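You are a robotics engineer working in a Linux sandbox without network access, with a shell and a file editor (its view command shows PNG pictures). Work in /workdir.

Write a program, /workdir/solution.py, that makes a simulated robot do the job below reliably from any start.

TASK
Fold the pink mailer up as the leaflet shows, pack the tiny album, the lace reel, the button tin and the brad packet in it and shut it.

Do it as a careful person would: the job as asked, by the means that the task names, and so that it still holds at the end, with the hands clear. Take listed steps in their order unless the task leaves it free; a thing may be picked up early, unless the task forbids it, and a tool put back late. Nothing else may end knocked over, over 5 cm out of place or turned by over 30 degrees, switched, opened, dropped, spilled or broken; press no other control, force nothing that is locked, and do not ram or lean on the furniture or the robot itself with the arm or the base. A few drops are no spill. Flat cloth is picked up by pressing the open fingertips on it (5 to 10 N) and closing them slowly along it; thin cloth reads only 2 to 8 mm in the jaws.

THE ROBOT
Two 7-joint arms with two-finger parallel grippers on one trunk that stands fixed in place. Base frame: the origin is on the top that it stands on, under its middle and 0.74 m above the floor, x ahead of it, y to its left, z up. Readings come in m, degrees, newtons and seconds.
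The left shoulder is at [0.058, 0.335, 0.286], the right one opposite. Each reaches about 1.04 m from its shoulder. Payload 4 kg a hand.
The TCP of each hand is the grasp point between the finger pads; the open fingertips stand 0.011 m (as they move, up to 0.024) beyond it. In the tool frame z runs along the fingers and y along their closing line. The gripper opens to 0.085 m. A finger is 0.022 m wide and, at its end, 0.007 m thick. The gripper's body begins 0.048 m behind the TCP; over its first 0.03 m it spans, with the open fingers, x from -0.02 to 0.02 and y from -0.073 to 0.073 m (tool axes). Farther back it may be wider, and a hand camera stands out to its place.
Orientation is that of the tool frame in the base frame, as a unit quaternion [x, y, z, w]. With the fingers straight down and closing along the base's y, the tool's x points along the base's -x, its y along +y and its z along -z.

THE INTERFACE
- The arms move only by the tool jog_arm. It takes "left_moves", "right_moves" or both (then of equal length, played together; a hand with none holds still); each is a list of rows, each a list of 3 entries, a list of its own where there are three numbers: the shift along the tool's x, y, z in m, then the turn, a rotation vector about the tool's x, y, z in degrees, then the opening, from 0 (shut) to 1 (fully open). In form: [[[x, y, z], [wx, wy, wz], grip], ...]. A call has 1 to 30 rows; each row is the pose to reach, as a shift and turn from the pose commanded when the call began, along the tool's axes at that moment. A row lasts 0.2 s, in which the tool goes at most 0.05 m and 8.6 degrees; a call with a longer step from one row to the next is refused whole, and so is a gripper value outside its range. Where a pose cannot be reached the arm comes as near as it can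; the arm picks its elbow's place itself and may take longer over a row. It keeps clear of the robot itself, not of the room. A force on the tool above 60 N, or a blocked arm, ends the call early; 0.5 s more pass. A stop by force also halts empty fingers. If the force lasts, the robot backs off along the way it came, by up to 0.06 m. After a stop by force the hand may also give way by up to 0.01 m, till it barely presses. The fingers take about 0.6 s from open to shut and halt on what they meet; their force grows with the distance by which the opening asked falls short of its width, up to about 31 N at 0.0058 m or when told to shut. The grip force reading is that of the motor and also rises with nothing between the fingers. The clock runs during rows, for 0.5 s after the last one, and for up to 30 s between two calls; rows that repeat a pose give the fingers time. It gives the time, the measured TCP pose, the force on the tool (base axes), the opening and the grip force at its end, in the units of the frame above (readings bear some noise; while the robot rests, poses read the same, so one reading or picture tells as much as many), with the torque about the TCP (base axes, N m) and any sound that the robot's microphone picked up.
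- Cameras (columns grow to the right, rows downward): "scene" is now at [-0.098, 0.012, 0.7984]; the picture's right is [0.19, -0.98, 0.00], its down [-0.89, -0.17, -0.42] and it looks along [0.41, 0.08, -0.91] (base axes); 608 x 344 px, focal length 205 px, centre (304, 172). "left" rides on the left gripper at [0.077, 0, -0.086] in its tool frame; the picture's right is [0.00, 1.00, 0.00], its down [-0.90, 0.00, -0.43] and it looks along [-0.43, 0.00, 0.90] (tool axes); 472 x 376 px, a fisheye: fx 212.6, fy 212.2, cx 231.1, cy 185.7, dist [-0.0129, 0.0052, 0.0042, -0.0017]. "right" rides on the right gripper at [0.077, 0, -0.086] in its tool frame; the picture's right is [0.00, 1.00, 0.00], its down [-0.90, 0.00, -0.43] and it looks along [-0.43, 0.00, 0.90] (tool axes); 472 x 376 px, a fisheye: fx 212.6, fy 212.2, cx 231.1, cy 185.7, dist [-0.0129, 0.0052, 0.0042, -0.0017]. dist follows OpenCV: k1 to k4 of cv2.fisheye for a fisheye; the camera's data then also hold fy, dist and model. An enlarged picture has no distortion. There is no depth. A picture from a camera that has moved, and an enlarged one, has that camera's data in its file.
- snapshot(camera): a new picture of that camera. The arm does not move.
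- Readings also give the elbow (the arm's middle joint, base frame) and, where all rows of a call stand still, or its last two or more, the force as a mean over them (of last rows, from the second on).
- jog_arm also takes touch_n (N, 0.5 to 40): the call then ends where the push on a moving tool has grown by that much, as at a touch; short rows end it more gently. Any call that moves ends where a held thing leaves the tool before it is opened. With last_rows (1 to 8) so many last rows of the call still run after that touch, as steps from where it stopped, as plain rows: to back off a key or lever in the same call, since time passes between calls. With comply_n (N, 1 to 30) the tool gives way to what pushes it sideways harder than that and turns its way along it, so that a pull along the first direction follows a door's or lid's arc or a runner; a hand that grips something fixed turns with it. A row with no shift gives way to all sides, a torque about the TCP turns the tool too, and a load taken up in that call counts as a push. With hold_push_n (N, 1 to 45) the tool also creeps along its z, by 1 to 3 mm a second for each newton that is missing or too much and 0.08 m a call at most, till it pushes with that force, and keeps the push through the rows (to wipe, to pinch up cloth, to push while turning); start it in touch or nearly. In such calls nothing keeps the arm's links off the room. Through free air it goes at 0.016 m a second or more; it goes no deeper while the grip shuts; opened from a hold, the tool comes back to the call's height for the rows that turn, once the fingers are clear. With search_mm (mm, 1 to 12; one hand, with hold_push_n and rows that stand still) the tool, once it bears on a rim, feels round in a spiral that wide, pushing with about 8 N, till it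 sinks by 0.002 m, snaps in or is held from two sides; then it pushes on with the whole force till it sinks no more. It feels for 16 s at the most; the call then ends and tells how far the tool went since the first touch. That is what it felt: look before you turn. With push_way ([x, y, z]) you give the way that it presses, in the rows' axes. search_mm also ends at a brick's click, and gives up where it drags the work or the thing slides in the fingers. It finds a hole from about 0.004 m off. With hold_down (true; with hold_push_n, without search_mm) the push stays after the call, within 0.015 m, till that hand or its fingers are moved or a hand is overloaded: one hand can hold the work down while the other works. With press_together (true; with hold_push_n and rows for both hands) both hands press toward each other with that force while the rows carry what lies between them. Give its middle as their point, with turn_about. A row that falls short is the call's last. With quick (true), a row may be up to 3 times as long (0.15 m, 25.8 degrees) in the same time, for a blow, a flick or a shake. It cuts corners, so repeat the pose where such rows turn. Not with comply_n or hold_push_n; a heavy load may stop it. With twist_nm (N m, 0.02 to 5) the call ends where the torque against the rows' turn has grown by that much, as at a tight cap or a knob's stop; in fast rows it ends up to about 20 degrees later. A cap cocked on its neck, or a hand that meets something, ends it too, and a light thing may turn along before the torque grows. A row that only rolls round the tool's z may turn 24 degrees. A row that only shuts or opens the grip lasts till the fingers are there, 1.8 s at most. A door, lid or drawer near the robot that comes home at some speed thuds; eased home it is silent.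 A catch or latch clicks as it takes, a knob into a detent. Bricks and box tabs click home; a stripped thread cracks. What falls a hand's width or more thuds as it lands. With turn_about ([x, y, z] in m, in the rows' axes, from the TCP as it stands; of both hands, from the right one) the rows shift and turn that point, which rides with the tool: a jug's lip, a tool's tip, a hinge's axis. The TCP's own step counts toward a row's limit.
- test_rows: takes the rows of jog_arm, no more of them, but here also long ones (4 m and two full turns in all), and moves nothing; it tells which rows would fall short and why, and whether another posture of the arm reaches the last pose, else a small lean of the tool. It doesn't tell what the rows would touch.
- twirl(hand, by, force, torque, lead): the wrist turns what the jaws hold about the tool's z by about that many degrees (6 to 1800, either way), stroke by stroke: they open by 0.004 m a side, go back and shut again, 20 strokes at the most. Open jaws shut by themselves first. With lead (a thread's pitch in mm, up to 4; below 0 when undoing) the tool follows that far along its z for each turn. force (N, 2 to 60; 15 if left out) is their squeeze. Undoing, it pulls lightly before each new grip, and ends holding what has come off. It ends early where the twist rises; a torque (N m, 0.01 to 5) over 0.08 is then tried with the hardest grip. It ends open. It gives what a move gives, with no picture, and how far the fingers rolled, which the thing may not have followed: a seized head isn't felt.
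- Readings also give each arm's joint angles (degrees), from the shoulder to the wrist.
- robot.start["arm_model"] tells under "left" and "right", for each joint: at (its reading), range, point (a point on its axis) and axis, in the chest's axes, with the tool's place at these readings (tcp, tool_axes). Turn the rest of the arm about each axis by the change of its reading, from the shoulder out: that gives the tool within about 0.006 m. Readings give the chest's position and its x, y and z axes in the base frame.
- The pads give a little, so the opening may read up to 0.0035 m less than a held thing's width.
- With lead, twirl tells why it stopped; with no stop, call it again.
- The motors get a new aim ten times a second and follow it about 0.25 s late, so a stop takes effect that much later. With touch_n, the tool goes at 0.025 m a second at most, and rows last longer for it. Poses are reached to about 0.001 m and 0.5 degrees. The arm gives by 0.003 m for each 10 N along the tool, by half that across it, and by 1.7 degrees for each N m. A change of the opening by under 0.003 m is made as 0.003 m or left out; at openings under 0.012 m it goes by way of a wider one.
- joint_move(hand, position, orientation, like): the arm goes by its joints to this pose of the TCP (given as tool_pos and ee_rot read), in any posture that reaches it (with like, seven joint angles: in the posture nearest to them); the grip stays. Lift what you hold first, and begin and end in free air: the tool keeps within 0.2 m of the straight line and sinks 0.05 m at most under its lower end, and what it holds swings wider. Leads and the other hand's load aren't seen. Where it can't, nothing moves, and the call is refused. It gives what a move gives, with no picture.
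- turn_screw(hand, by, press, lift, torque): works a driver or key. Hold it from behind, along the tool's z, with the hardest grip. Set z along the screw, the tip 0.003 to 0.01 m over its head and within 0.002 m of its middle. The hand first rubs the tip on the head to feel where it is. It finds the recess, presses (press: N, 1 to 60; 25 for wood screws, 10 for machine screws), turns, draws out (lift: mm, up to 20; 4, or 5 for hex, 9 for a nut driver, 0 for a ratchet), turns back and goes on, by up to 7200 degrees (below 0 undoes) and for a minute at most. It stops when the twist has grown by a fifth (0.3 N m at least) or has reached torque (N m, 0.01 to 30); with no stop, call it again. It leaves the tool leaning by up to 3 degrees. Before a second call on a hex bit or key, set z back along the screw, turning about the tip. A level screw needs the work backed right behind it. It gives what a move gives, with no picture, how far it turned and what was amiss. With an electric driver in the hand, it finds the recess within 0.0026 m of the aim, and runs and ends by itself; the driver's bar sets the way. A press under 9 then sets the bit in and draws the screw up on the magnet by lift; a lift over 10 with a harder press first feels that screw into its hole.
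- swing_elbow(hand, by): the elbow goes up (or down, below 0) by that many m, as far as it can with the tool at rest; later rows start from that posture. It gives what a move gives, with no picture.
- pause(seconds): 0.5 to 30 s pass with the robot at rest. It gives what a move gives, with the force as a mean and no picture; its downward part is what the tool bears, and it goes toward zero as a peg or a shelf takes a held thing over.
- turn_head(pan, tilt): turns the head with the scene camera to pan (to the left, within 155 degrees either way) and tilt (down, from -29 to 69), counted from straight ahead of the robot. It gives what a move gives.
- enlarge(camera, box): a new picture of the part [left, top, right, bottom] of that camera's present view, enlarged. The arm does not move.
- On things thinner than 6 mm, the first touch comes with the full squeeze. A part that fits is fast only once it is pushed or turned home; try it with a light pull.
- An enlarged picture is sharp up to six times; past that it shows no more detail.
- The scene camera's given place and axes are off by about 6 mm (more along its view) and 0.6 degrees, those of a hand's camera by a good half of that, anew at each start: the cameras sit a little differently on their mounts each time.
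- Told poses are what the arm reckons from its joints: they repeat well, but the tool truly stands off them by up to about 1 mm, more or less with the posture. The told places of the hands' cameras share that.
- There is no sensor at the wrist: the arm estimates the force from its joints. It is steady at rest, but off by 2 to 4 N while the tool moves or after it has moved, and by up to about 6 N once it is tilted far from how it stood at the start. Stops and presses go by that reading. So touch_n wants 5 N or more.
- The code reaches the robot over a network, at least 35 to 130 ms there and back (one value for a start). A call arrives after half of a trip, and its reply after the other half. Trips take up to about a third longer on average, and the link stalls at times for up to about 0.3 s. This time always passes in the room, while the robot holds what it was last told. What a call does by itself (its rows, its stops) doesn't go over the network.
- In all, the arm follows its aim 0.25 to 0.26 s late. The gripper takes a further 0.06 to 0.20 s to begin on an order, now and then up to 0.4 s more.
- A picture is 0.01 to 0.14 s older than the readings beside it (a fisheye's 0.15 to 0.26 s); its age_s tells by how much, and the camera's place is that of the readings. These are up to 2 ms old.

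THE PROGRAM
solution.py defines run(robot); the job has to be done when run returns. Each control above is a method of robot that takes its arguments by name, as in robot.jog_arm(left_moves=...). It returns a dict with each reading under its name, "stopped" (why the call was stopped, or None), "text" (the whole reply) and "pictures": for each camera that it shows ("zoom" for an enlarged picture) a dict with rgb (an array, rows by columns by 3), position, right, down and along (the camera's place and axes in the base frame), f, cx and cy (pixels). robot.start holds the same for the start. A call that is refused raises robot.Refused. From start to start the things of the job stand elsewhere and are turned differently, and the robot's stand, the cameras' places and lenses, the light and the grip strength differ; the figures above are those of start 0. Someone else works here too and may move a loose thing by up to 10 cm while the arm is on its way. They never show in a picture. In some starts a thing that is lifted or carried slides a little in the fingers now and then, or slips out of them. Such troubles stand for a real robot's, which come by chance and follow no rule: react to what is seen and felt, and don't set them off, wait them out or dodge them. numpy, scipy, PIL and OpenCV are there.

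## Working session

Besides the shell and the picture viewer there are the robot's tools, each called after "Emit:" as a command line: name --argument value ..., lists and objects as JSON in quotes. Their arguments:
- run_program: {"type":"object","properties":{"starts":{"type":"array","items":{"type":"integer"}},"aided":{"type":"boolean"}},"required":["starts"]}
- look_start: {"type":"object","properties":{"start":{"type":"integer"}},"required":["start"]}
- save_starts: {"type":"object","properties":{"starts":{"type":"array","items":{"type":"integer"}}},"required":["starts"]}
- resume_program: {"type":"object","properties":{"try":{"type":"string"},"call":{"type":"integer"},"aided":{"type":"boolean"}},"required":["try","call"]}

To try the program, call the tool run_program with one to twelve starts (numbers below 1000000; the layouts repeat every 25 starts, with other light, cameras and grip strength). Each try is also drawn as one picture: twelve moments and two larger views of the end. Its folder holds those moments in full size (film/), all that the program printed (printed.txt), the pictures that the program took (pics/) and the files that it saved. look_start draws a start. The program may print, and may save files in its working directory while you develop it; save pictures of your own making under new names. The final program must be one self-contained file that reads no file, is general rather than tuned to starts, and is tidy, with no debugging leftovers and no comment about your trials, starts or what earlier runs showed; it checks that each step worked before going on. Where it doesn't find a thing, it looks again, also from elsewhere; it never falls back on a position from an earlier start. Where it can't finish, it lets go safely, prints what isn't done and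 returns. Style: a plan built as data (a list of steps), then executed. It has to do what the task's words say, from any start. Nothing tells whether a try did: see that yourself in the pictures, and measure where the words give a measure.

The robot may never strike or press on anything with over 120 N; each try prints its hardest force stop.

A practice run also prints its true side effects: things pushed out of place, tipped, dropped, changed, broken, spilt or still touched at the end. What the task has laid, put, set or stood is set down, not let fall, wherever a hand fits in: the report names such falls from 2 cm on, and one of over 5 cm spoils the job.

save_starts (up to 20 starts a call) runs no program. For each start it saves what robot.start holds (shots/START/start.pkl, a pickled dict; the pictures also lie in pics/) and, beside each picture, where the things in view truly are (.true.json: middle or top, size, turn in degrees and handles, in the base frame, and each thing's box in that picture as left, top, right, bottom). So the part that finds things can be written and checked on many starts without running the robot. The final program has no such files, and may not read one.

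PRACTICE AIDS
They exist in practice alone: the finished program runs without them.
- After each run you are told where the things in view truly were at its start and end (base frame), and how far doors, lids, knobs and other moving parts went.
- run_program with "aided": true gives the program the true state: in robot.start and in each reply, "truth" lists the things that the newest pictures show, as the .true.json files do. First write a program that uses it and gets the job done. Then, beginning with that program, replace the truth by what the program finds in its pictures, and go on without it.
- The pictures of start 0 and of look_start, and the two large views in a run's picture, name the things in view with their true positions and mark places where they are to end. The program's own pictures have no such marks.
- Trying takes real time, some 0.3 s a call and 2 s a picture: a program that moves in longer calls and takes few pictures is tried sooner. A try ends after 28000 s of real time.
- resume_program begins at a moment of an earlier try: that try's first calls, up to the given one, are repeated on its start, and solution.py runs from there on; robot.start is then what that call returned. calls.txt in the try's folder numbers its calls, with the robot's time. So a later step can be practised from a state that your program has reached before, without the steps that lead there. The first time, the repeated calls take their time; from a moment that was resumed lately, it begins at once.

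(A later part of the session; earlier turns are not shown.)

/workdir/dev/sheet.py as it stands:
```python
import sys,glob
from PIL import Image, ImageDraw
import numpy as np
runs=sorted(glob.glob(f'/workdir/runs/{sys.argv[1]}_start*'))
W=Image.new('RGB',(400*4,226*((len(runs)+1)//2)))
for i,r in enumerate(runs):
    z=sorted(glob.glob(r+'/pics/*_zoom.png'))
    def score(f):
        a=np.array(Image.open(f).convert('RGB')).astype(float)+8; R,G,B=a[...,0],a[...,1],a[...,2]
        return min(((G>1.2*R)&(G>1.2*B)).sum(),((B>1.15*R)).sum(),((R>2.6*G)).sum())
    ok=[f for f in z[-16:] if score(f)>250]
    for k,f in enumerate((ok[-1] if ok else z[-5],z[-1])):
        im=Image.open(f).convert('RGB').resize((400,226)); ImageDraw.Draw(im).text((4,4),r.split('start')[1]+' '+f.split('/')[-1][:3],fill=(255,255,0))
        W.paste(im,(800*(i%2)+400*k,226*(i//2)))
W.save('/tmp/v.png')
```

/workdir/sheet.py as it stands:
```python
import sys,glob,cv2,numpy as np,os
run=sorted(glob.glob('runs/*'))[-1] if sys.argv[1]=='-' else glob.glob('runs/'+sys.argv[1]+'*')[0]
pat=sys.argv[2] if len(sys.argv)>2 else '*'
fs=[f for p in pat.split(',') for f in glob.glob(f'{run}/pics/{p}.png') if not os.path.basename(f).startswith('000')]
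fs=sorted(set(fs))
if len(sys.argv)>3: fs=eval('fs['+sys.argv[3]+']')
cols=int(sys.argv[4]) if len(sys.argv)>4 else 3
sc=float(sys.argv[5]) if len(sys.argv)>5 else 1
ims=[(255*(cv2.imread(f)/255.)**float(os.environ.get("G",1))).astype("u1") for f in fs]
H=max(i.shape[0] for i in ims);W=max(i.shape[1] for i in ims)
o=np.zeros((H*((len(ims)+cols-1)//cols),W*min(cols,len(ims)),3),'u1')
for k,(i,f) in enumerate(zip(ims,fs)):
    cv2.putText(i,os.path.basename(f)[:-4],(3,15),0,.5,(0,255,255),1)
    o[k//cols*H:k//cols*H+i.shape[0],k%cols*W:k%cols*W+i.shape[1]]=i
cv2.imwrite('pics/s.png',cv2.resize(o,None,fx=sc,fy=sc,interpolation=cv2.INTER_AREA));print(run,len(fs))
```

Emit:
run_program --starts '[321,322,324,325,326,343]'

```text
start 321: the program ran to its end; ended at 905 s after 376 calls; force stops 0; side effects: none; picture: runs/122_start321/film.png
truly, at the start (base frame, m): pink mailer middle [0.358, -0.247, 0.002], turned 144.0 degrees; tiny album middle [0.344, 0.155, 0.014], turned 118.0 degrees; pink mailer inside top [0.355, -0.25, 0.003], turned 144.0 degrees; lace reel middle [0.308, 0.232, 0.014], turned 115.0 degrees; button tin middle [0.435, 0.197, 0.014], turned 107.0 degrees; brad packet middle [0.4, 0.271, 0.013], turned 111.0 degrees; pink mailer left front ear middle [0.524, -0.248, 0.002], turned to -0.0 degrees (shut 90.0, open 0.0); pink mailer front wall middle [0.416, -0.167, 0.002], turned to 0.0 degrees (shut 90.0, open 0.0); pink mailer left outer wall middle [0.471, -0.33, 0.002], turned to 0.0 degrees (shut 90.0, open 0.0); pink mailer left wall top middle [0.5, -0.352, 0.002], turned to 0.0 degrees (shut 90.0, open 0.0); pink mailer left inner wall middle [0.528, -0.373, 0.002], turned to 0.0 degrees (shut 90.0, open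 0.0); pink mailer left back ear middle [0.408, -0.405, 0.002], turned to 0.0 degrees (shut 90.0, open 0.0); wooden goods platter middle [0.372, 0.212, 0.005], turned 115.0 degrees; pink mailer back wall middle [0.299, -0.326, 0.002], turned to -0.0 degrees (shut 90.0, open 0.0); pink mailer right front ear middle [0.307, -0.088, 0.002], turned to -0.0 degrees (shut 90.0, open 0.0); pink mailer right outer wall middle [0.244, -0.163, 0.002], turned to 0.0 degrees (shut 90.0, open 0.0)
truly, at the end (base frame, m): pink mailer middle [0.471, -0.302, 0.002], turned -112.0 degrees; pink mailer right wall top middle [0.431, -0.4, 0.066], turned to 91.8 degrees (shut 90.0, open 0.0); pink mailer lid middle [0.471, -0.302, 0.064], turned to 90.9 degrees (shut 90.0, open 0.0); pink mailer right lid wing middle [0.435, -0.39, 0.04], turned to 94.7 degrees (shut 90.0, open 0.0); pink mailer right outer wall middle [0.43, -0.403, 0.034], turned to 89.6 degrees (shut 90.0, open 0.0); pink mailer right inner wall middle [0.433, -0.396, 0.034], turned to 87.6 degrees (shut 90.0, open 0.0); pink mailer back wall middle [0.532, -0.327, 0.034], turned to 91.1 degrees (shut 90.0, open 0.0); pink mailer front wall middle [0.409, -0.277, 0.034], turned to 89.2 degrees (shut 90.0, open 0.0); pink mailer tuck flap middle [0.412, -0.278, 0.033], turned to 88.8 degrees (shut 90.0, open 0.0); pink mailer left wall top middle [0.51, -0.205, 0.067], turned to 89.4 degrees (shut 90.0, open 0.0); pink mailer left lid wing middle [0.507, -0.213, 0.04], turned to 91.9 degrees (shut 90.0, open 0.0); pink mailer left inner wall middle [0.509, -0.208, 0.035], turned to 89.9 degrees (shut 90.0, open 0.0); pink mailer left outer wall middle [0.511, -0.202, 0.034], turned to 89.6 degrees (shut 90.0, open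 0.0); wooden goods platter middle [0.372, 0.212, 0.005], turned 115.0 degrees
truly, parts that move: pink mailer left front ear turns from 90 (shut) to 0 (open) degrees: -0 at the start, -75.6 to 152.1 on the way, 89.6 at the end; pink mailer front wall turns from 90 (shut) to 0 (open) degrees: 0 at the start, 0 to 160.4 on the way, 89.2 at the end; pink mailer left outer wall turns from 90 (shut) to 0 (open) degrees: 0 at the start, -0.1 to 90.4 on the way, 89.6 at the end; pink mailer left wall top turns from 90 (shut) to 0 (open) degrees: 0 at the start, -0.1 to 91.5 on the way, 89.4 at the end; pink mailer left inner wall turns from 90 (shut) to 0 (open) degrees: 0 at the start, 0 to 122.7 on the way, 89.9 at the end; pink mailer left back ear turns from 90 (shut) to 0 (open) degrees: 0 at the start, -27.8 to 150.6 on the way, 89.6 at the end; pink mailer back wall turns from 90 (shut) to 0 (open) degrees: -0 at the start, -0 to 147.7 on the way, 91.1 at the end; pink mailer right front ear turns from 90 (shut) to 0 (open) degrees: -0 at the start, -75.6 to 152 on the way, 89.6 at the end
The mailer is folded, packed and shut.

start 322: the program ran to its end; ended at 1065 s after 436 calls; force stops 2, the hardest at 64 N; side effects: none; picture: runs/122_start322/film.png
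truly, at the start (base frame, m): pink mailer middle [0.245, -0.171, 0.002], turned 112.0 degrees; tiny album middle [0.3, 0.164, 0.014], turned 160.0 degrees; pink mailer inside top [0.241, -0.172, 0.003], turned 112.0 degrees; lace reel middle [0.222, 0.197, 0.014], turned 157.0 degrees; button tin middle [0.339, 0.257, 0.014], turned 149.0 degrees; brad packet middle [0.263, 0.288, 0.013], turned 153.0 degrees; pink mailer front wall middle [0.336, -0.134, 0.002], turned to 0.0 degrees (shut 90.0, open 0.0); pink mailer left front ear middle [0.385, -0.26, 0.002], turned to -0.0 degrees (shut 90.0, open 0.0); wooden goods platter middle [0.282, 0.226, 0.005], turned 157.0 degrees; pink mailer right front ear middle [0.285, -0.009, 0.002], turned to -0.0 degrees (shut 90.0, open 0.0); pink mailer left outer wall middle [0.297, -0.302, 0.002], turned to 0.0 degrees (shut 90.0, open 0.0); pink mailer left wall top middle [0.31, -0.335, 0.002], turned to 0.0 degrees (shut 90.0, open 0.0); pink mailer right outer wall middle [0.192, -0.04, 0.002], turned to 0.0 degrees (shut 90.0, open 0.0); pink mailer left inner wall middle [0.323, -0.368, 0.002], turned to 0.0 degrees (shut 90.0, open 0.0); pink mailer right wall top middle [0.179, -0.007, 0.002], turned to 0.0 degrees (shut 90.0, open 0.0); pink mailer back wall middle [0.153, -0.208, 0.002], turned to -0.0 degrees (shut 90.0, open 0.0)
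truly, at the end (base frame, m): pink mailer middle [0.371, -0.26, 0.002], turned -130.0 degrees; pink mailer right wall top middle [0.304, -0.341, 0.066], turned to 91.7 degrees (shut 90.0, open 0.0); pink mailer lid middle [0.372, -0.26, 0.064], turned to 90.8 degrees (shut 90.0, open 0.0); pink mailer back wall middle [0.422, -0.302, 0.034], turned to 91.1 degrees (shut 90.0, open 0.0); pink mailer right lid wing middle [0.311, -0.333, 0.04], turned to 94.8 degrees (shut 90.0, open 0.0); pink mailer right inner wall middle [0.307, -0.338, 0.034], turned to 87.6 degrees (shut 90.0, open 0.0); pink mailer right outer wall middle [0.302, -0.343, 0.034], turned to 89.6 degrees (shut 90.0, open 0.0); pink mailer left wall top middle [0.438, -0.179, 0.066], turned to 92.1 degrees (shut 90.0, open 0.0); pink mailer left lid wing middle [0.432, -0.186, 0.04], turned to 93.1 degrees (shut 90.0, open 0.0); pink mailer tuck flap middle [0.322, -0.219, 0.033], turned to 88.8 degrees (shut 90.0, open 0.0); pink mailer front wall middle [0.32, -0.217, 0.034], turned to 89.2 degrees (shut 90.0, open 0.0); pink mailer left inner wall middle [0.436, -0.181, 0.034], turned to 87.3 degrees (shut 90.0, open 0.0); pink mailer left outer wall middle [0.44, -0.176, 0.034], turned to 89.6 degrees (shut 90.0, open 0.0)
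truly, parts that move: pink mailer front wall turns from 90 (shut) to 0 (open) degrees: 0 at the start, 0 to 160.3 on the way, 89.2 at the end; pink mailer left front ear turns from 90 (shut) to 0 (open) degrees: -0 at the start, -75.4 to 150.8 on the way, 89.6 at the end; pink mailer right front ear turns from 90 (shut) to 0 (open) degrees: -0 at the start, -75.4 to 151.9 on the way, 89.6 at the end; pink mailer left outer wall turns from 90 (shut) to 0 (open) degrees: 0 at the start, -0.1 to 90.4 on the way, 89.6 at the end; pink mailer left wall top turns from 90 (shut) to 0 (open) degrees: 0 at the start, -0.3 to 94.3 on the way, 92.1 at the end; pink mailer right outer wall turns from 90 (shut) to 0 (open) degrees: 0 at the start, -0.2 to 90.4 on the way, 89.6 at the end; pink mailer left inner wall turns from 90 (shut) to 0 (open) degrees: 0 at the start, 0 to 123.3 on the way, 87.3 at the end; pink mailer right wall top turns from 90 (shut) to 0 (open) degrees: 0 at the start, -0.4 to 93.9 on the way, 91.7 at the end
The mailer is folded, packed and shut.

start 324: the program ran to its end; ended at 1018 s after 451 calls; force stops 0; side effects: none; picture: runs/122_start324/film.png
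truly, at the start (base frame, m): pink mailer middle [0.205, -0.105, 0.002], turned 106.0 degrees; tiny album middle [0.236, 0.293, 0.014], turned 34.0 degrees; pink mailer inside top [0.201, -0.106, 0.003], turned 106.0 degrees; lace reel middle [0.309, 0.337, 0.014], turned 31.0 degrees; button tin middle [0.288, 0.208, 0.014], turned 23.0 degrees; brad packet middle [0.358, 0.25, 0.013], turned 27.0 degrees; pink mailer front wall middle [0.3, -0.078, 0.002], turned to 0.0 degrees (shut 90.0, open 0.0); pink mailer right front ear middle [0.261, 0.051, 0.002], turned to -0.0 degrees (shut 90.0, open 0.0); wooden goods platter middle [0.296, 0.271, 0.005], turned 31.0 degrees; pink mailer left front ear middle [0.336, -0.208, 0.002], turned to -0.0 degrees (shut 90.0, open 0.0); pink mailer right outer wall middle [0.166, 0.03, 0.002], turned to 0.0 degrees (shut 90.0, open 0.0); pink mailer right wall top middle [0.156, 0.065, 0.002], turned to 0.0 degrees (shut 90.0, open 0.0); pink mailer right inner wall middle [0.146, 0.099, 0.002], turned to 0.0 degrees (shut 90.0, open 0.0); pink mailer left outer wall middle [0.244, -0.241, 0.002], turned to 0.0 degrees (shut 90.0, open 0.0); pink mailer left wall top middle [0.254, -0.275, 0.002], turned to 0.0 degrees (shut 90.0, open 0.0); pink mailer back wall middle [0.109, -0.133, 0.002], turned to -0.0 degrees (shut 90.0, open 0.0)
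truly, at the end (base frame, m): pink mailer right wall top middle [0.32, -0.313, 0.066], turned to 92.0 degrees (shut 90.0, open 0.0); pink mailer right lid wing middle [0.325, -0.303, 0.04], turned to 95.8 degrees (shut 90.0, open 0.0); pink mailer right outer wall middle [0.319, -0.316, 0.034], turned to 89.6 degrees (shut 90.0, open 0.0); pink mailer right inner wall middle [0.322, -0.309, 0.034], turned to 87.4 degrees (shut 90.0, open 0.0); pink mailer lid middle [0.373, -0.222, 0.064], turned to 90.8 degrees (shut 90.0, open 0.0); pink mailer back wall middle [0.43, -0.254, 0.034], turned to 91.1 degrees (shut 90.0, open 0.0); pink mailer left wall top middle [0.425, -0.13, 0.067], turned to 90.7 degrees (shut 90.0, open 0.0); wooden goods platter middle [0.285, 0.265, 0.005], turned 33.0 degrees; pink mailer tuck flap middle [0.317, -0.19, 0.033], turned to 88.8 degrees (shut 90.0, open 0.0); pink mailer front wall middle [0.314, -0.188, 0.034], turned to 89.2 degrees (shut 90.0, open 0.0)
truly, parts that move: pink mailer front wall turns from 90 (shut) to 0 (open) degrees: 0 at the start, 0 to 160.5 on the way, 89.2 at the end; pink mailer right front ear turns from 90 (shut) to 0 (open) degrees: -0 at the start, -76.1 to 150.4 on the way, 89.6 at the end; pink mailer left front ear turns from 90 (shut) to 0 (open) degrees: -0 at the start, -76.1 to 150.9 on the way, 89.6 at the end; pink mailer right outer wall turns from 90 (shut) to 0 (open) degrees: 0 at the start, -0.1 to 90.5 on the way, 89.6 at the end; pink mailer right wall top turns from 90 (shut) to 0 (open) degrees: 0 at the start, -0.6 to 94.5 on the way, 92 at the end; pink mailer right inner wall turns from 90 (shut) to 0 (open) degrees: 0 at the start, 0 to 125.2 on the way, 87.4 at the end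; pink mailer left outer wall turns from 90 (shut) to 0 (open) degrees: 0 at the start, -0.1 to 90.4 on the way, 89.6 at the end; pink mailer left wall top turns from 90 (shut) to 0 (open) degrees: 0 at the start, -0.1 to 92.8 on the way, 90.7 at the end
pack the lace reel: the lace reel is not in the fingers
The mailer is folded, packed and shut.

start 325: the program ran to its end; ended at 1001 s after 414 calls; force stops 0; side effects: none; picture: runs/122_start325/film.png
truly, at the start (base frame, m): pink mailer middle [0.312, -0.195, 0.002], turned 128.0 degrees; tiny album middle [0.343, 0.294, 0.014], turned -107.0 degrees; pink mailer inside top [0.309, -0.198, 0.003], turned 128.0 degrees; lace reel middle [0.314, 0.213, 0.014], turned -110.0 degrees; button tin middle [0.249, 0.327, 0.014], turned -118.0 degrees; brad packet middle [0.221, 0.25, 0.013], turned -114.0 degrees; pink mailer front wall middle [0.39, -0.135, 0.002], turned to 0.0 degrees (shut 90.0, open 0.0); pink mailer left front ear middle [0.472, -0.242, 0.002], turned to -0.0 degrees (shut 90.0, open 0.0); pink mailer right front ear middle [0.307, -0.029, 0.002], turned to -0.0 degrees (shut 90.0, open 0.0); pink mailer left outer wall middle [0.399, -0.307, 0.002], turned to 0.0 degrees (shut 90.0, open 0.0); pink mailer right outer wall middle [0.226, -0.084, 0.002], turned to 0.0 degrees (shut 90.0, open 0.0); pink mailer left wall top middle [0.42, -0.335, 0.002], turned to 0.0 degrees (shut 90.0, open 0.0); pink mailer right wall top middle [0.204, -0.055, 0.002], turned to 0.0 degrees (shut 90.0, open 0.0); pink mailer left inner wall middle [0.442, -0.363, 0.002], turned to 0.0 degrees (shut 90.0, open 0.0); pink mailer back wall middle [0.234, -0.256, 0.002], turned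 to -0.0 degrees (shut 90.0, open 0.0); pink mailer right inner wall middle [0.182, -0.028, 0.002], turned to 0.0 degrees (shut 90.0, open 0.0)
truly, at the end (base frame, m): pink mailer middle [0.419, 0.021, 0.002], turned -80.0 degrees; pink mailer inside top [0.423, 0.021, 0.003], turned -80.0 degrees; brad packet middle [0.443, 0.066, 0.012], turned 100.0 degrees; wooden goods platter middle [0.277, 0.283, 0.005], turned -109.0 degrees; pink mailer left wall top middle [0.402, 0.124, 0.066], turned to 92.5 degrees (shut 90.0, open 0.0)
truly, parts that move: pink mailer front wall turns from 90 (shut) to 0 (open) degrees: 0 at the start, 0 to 160.8 on the way, 89.2 at the end; pink mailer left front ear turns from 90 (shut) to 0 (open) degrees: -0 at the start, -77 to 152.1 on the way, 89.6 at the end; pink mailer right front ear turns from 90 (shut) to 0 (open) degrees: -0 at the start, -77 to 153.3 on the way, 89.6 at the end; pink mailer left outer wall turns from 90 (shut) to 0 (open) degrees: 0 at the start, -0.1 to 90.4 on the way, 89.6 at the end; pink mailer right outer wall turns from 90 (shut) to 0 (open) degrees: 0 at the start, -0.1 to 90.4 on the way, 89.6 at the end; pink mailer left wall top turns from 90 (shut) to 0 (open) degrees: 0 at the start, 0 to 94.5 on the way, 92.5 at the end; pink mailer right wall top turns from 90 (shut) to 0 (open) degrees: 0 at the start, -0.5 to 94.7 on the way, 93 at the end; pink mailer left inner wall turns from 90 (shut) to 0 (open) degrees: 0 at the start, 0 to 124.6 on the way, 86.4 at the end
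The mailer is folded, packed and shut.

start 326: the program ran to its end; ended at 1000 s after 418 calls; force stops 0; side effects: none; picture: runs/122_start326/film.png
truly, at the start (base frame, m): pink mailer middle [0.27, -0.137, 0.002], turned 56.0 degrees; tiny album middle [0.204, 0.237, 0.014], turned 94.0 degrees; pink mailer inside top [0.267, -0.134, 0.003], turned 56.0 degrees; lace reel middle [0.203, 0.322, 0.014], turned 91.0 degrees; button tin middle [0.304, 0.239, 0.014], turned 83.0 degrees; brad packet middle [0.303, 0.321, 0.013], turned 87.0 degrees; pink mailer right outer wall middle [0.349, -0.02, 0.002], turned to 0.0 degrees (shut 90.0, open 0.0); pink mailer right wall top middle [0.369, 0.01, 0.002], turned to 0.0 degrees (shut 90.0, open 0.0); pink mailer right front ear middle [0.427, -0.079, 0.002], turned to -0.0 degrees (shut 90.0, open 0.0); pink mailer right inner wall middle [0.389, 0.039, 0.002], turned to 0.0 degrees (shut 90.0, open 0.0); pink mailer right back ear middle [0.264, 0.03, 0.002], turned to 0.0 degrees (shut 90.0, open 0.0); pink mailer front wall middle [0.352, -0.192, 0.002], turned to 0.0 degrees (shut 90.0, open 0.0); pink mailer back wall middle [0.188, -0.081, 0.002], turned to -0.0 degrees (shut 90.0, open 0.0); pink mailer right lid wing middle [0.174, 0.075, 0.002], turned to 0.0 degrees (shut 90.0, open 0.0); pink mailer lid middle [0.107, -0.027, 0.002], turned to 0.0 degrees (shut 90.0, open 0.0); pink mailer left outer wall middle [0.191, -0.253, 0.002], turned to 0.0 degrees (shut 90.0, open 0.0)
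truly, at the end (base frame, m): pink mailer middle [0.37, -0.263, 0.002], turned -130.0 degrees; pink mailer right wall top middle [0.302, -0.343, 0.066], turned to 92.4 degrees (shut 90.0, open 0.0); pink mailer lid middle [0.37, -0.263, 0.064], turned to 90.9 degrees (shut 90.0, open 0.0); pink mailer back wall middle [0.421, -0.305, 0.034], turned to 91.1 degrees (shut 90.0, open 0.0); pink mailer right lid wing middle [0.309, -0.336, 0.04], turned to 93.9 degrees (shut 90.0, open 0.0); pink mailer right inner wall middle [0.305, -0.34, 0.034], turned to 87.0 degrees (shut 90.0, open 0.0); pink mailer right outer wall middle [0.3, -0.346, 0.034], turned to 89.6 degrees (shut 90.0, open 0.0); pink mailer left wall top middle [0.438, -0.182, 0.066], turned to 91.2 degrees (shut 90.0, open 0.0); pink mailer left lid wing middle [0.432, -0.189, 0.04], turned to 92.2 degrees (shut 90.0, open 0.0); pink mailer tuck flap middle [0.321, -0.222, 0.033], turned to 88.7 degrees (shut 90.0, open 0.0); pink mailer front wall middle [0.319, -0.22, 0.034], turned to 89.2 degrees (shut 90.0, open 0.0); pink mailer left inner wall middle [0.436, -0.185, 0.034], turned to 88.2 degrees (shut 90.0, open 0.0); pink mailer left outer wall middle [0.44, -0.18, 0.034], turned to 89.6 degrees (shut 90.0, open 0.0); wooden goods platter middle [0.263, 0.279, 0.005], turned 89.0 degrees
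truly, parts that move: pink mailer right outer wall turns from 90 (shut) to 0 (open) degrees: 0 at the start, -0.1 to 90.4 on the way, 89.6 at the end; pink mailer right wall top turns from 90 (shut) to 0 (open) degrees: 0 at the start, -0.6 to 94.7 on the way, 92.4 at the end; pink mailer right front ear turns from 90 (shut) to 0 (open) degrees: -0 at the start, -77.2 to 151.1 on the way, 89.6 at the end; pink mailer right inner wall turns from 90 (shut) to 0 (open) degrees: 0 at the start, 0 to 125.4 on the way, 87 at the end; pink mailer right back ear turns from 90 (shut) to 0 (open) degrees: 0 at the start, -27.9 to 151.8 on the way, 89.6 at the end; pink mailer front wall turns from 90 (shut) to 0 (open) degrees: 0 at the start, 0 to 160.9 on the way, 89.2 at the end; pink mailer back wall turns from 90 (shut) to 0 (open) degrees: -0 at the start, -0.5 to 148 on the way, 91.1 at the end; pink mailer right lid wing turns from 90 (shut) to 0 (open) degrees: 0 at the start, -22.3 to 164.7 on the way, 93.9 at the end
The mailer is folded, packed and shut.

start 343: the program ran to its end; ended at 992 s after 425 calls; force stops 0; side effects: none; picture: runs/122_start343/film.png
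truly, at the start (base frame, m): pink mailer middle [0.254, -0.181, 0.002], turned -27.0 degrees; tiny album middle [0.576, -0.092, 0.014], turned 21.0 degrees; pink mailer inside top [0.256, -0.177, 0.003], turned -27.0 degrees; lace reel middle [0.657, -0.065, 0.014], turned 18.0 degrees; button tin middle [0.607, -0.187, 0.014], turned 10.0 degrees; brad packet middle [0.685, -0.161, 0.013], turned 14.0 degrees; pink mailer right inner wall middle [0.443, -0.278, 0.002], turned to 0.0 degrees (shut 90.0, open 0.0); pink mailer right wall top middle [0.412, -0.262, 0.002], turned to 0.0 degrees (shut 90.0, open 0.0); pink mailer right outer wall middle [0.38, -0.246, 0.002], turned to 0.0 degrees (shut 90.0, open 0.0); pink mailer right front ear middle [0.33, -0.33, 0.002], turned to -0.0 degrees (shut 90.0, open 0.0); pink mailer right back ear middle [0.419, -0.156, 0.002], turned to 0.0 degrees (shut 90.0, open 0.0); pink mailer right lid wing middle [0.453, -0.061, 0.002], turned to 0.0 degrees (shut 90.0, open 0.0); pink mailer tuck flap middle [0.387, 0.077, 0.002], turned to -0.0 degrees (shut 90.0, open 0.0); mailer leaflet middle [0.388, 0.271, 0.133], turned -14.0 degrees; wooden goods platter middle [0.63, -0.127, 0.005], turned 18.0 degrees; pink mailer lid middle [0.344, -0.006, 0.002], turned to 0.0 degrees (shut 90.0, open 0.0)
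truly, at the end (base frame, m): pink mailer middle [0.439, -0.222, 0.002], turned -100.0 degrees; mailer leaflet middle [0.388, 0.271, 0.133], turned -14.0 degrees; pink mailer right wall top middle [0.42, -0.325, 0.066], turned to 92.6 degrees (shut 90.0, open 0.0); pink mailer right lid wing middle [0.422, -0.315, 0.04], turned to 95.1 degrees (shut 90.0, open 0.0); pink mailer right outer wall middle [0.419, -0.329, 0.034], turned to 89.6 degrees (shut 90.0, open 0.0); pink mailer right inner wall middle [0.421, -0.322, 0.034], turned to 86.7 degrees (shut 90.0, open 0.0); pink mailer lid middle [0.439, -0.222, 0.064], turned to 90.9 degrees (shut 90.0, open 0.0); pink mailer back wall middle [0.503, -0.234, 0.034], turned to 91.1 degrees (shut 90.0, open 0.0); pink mailer front wall middle [0.373, -0.21, 0.034], turned to 89.2 degrees (shut 90.0, open 0.0); pink mailer tuck flap middle [0.376, -0.21, 0.033], turned to 88.8 degrees (shut 90.0, open 0.0); pink mailer left wall top middle [0.457, -0.118, 0.066], turned to 92.0 degrees (shut 90.0, open 0.0)
truly, parts that move: pink mailer right inner wall turns from 90 (shut) to 0 (open) degrees: 0 at the start, 0 to 126.2 on the way, 86.7 at the end; pink mailer right wall top turns from 90 (shut) to 0 (open) degrees: 0 at the start, -0.2 to 94.7 on the way, 92.6 at the end; pink mailer right outer wall turns from 90 (shut) to 0 (open) degrees: 0 at the start, -0.2 to 90.4 on the way, 89.6 at the end; pink mailer right front ear turns from 90 (shut) to 0 (open) degrees: -0 at the start, -78.6 to 153.7 on the way, 89.6 at the end; pink mailer right back ear turns from 90 (shut) to 0 (open) degrees: 0 at the start, -47 to 149.9 on the way, 89.6 at the end; pink mailer right lid wing turns from 90 (shut) to 0 (open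) degrees: 0 at the start, -21.4 to 165.5 on the way, 95.1 at the end; pink mailer tuck flap turns from 90 (shut) to 0 (open) degrees: -0 at the start, -0.2 to 123.5 on the way, 88.8 at the end; pink mailer lid turns from 90 (shut) to 0 (open) degrees: 0 at the start, -4.2 to 90.9 on the way, 90.9 at the end
The mailer is folded, packed and shut.
```

```bash
cd /workdir && python3 dev/sheet.py 122
```

```text
(no output)
```

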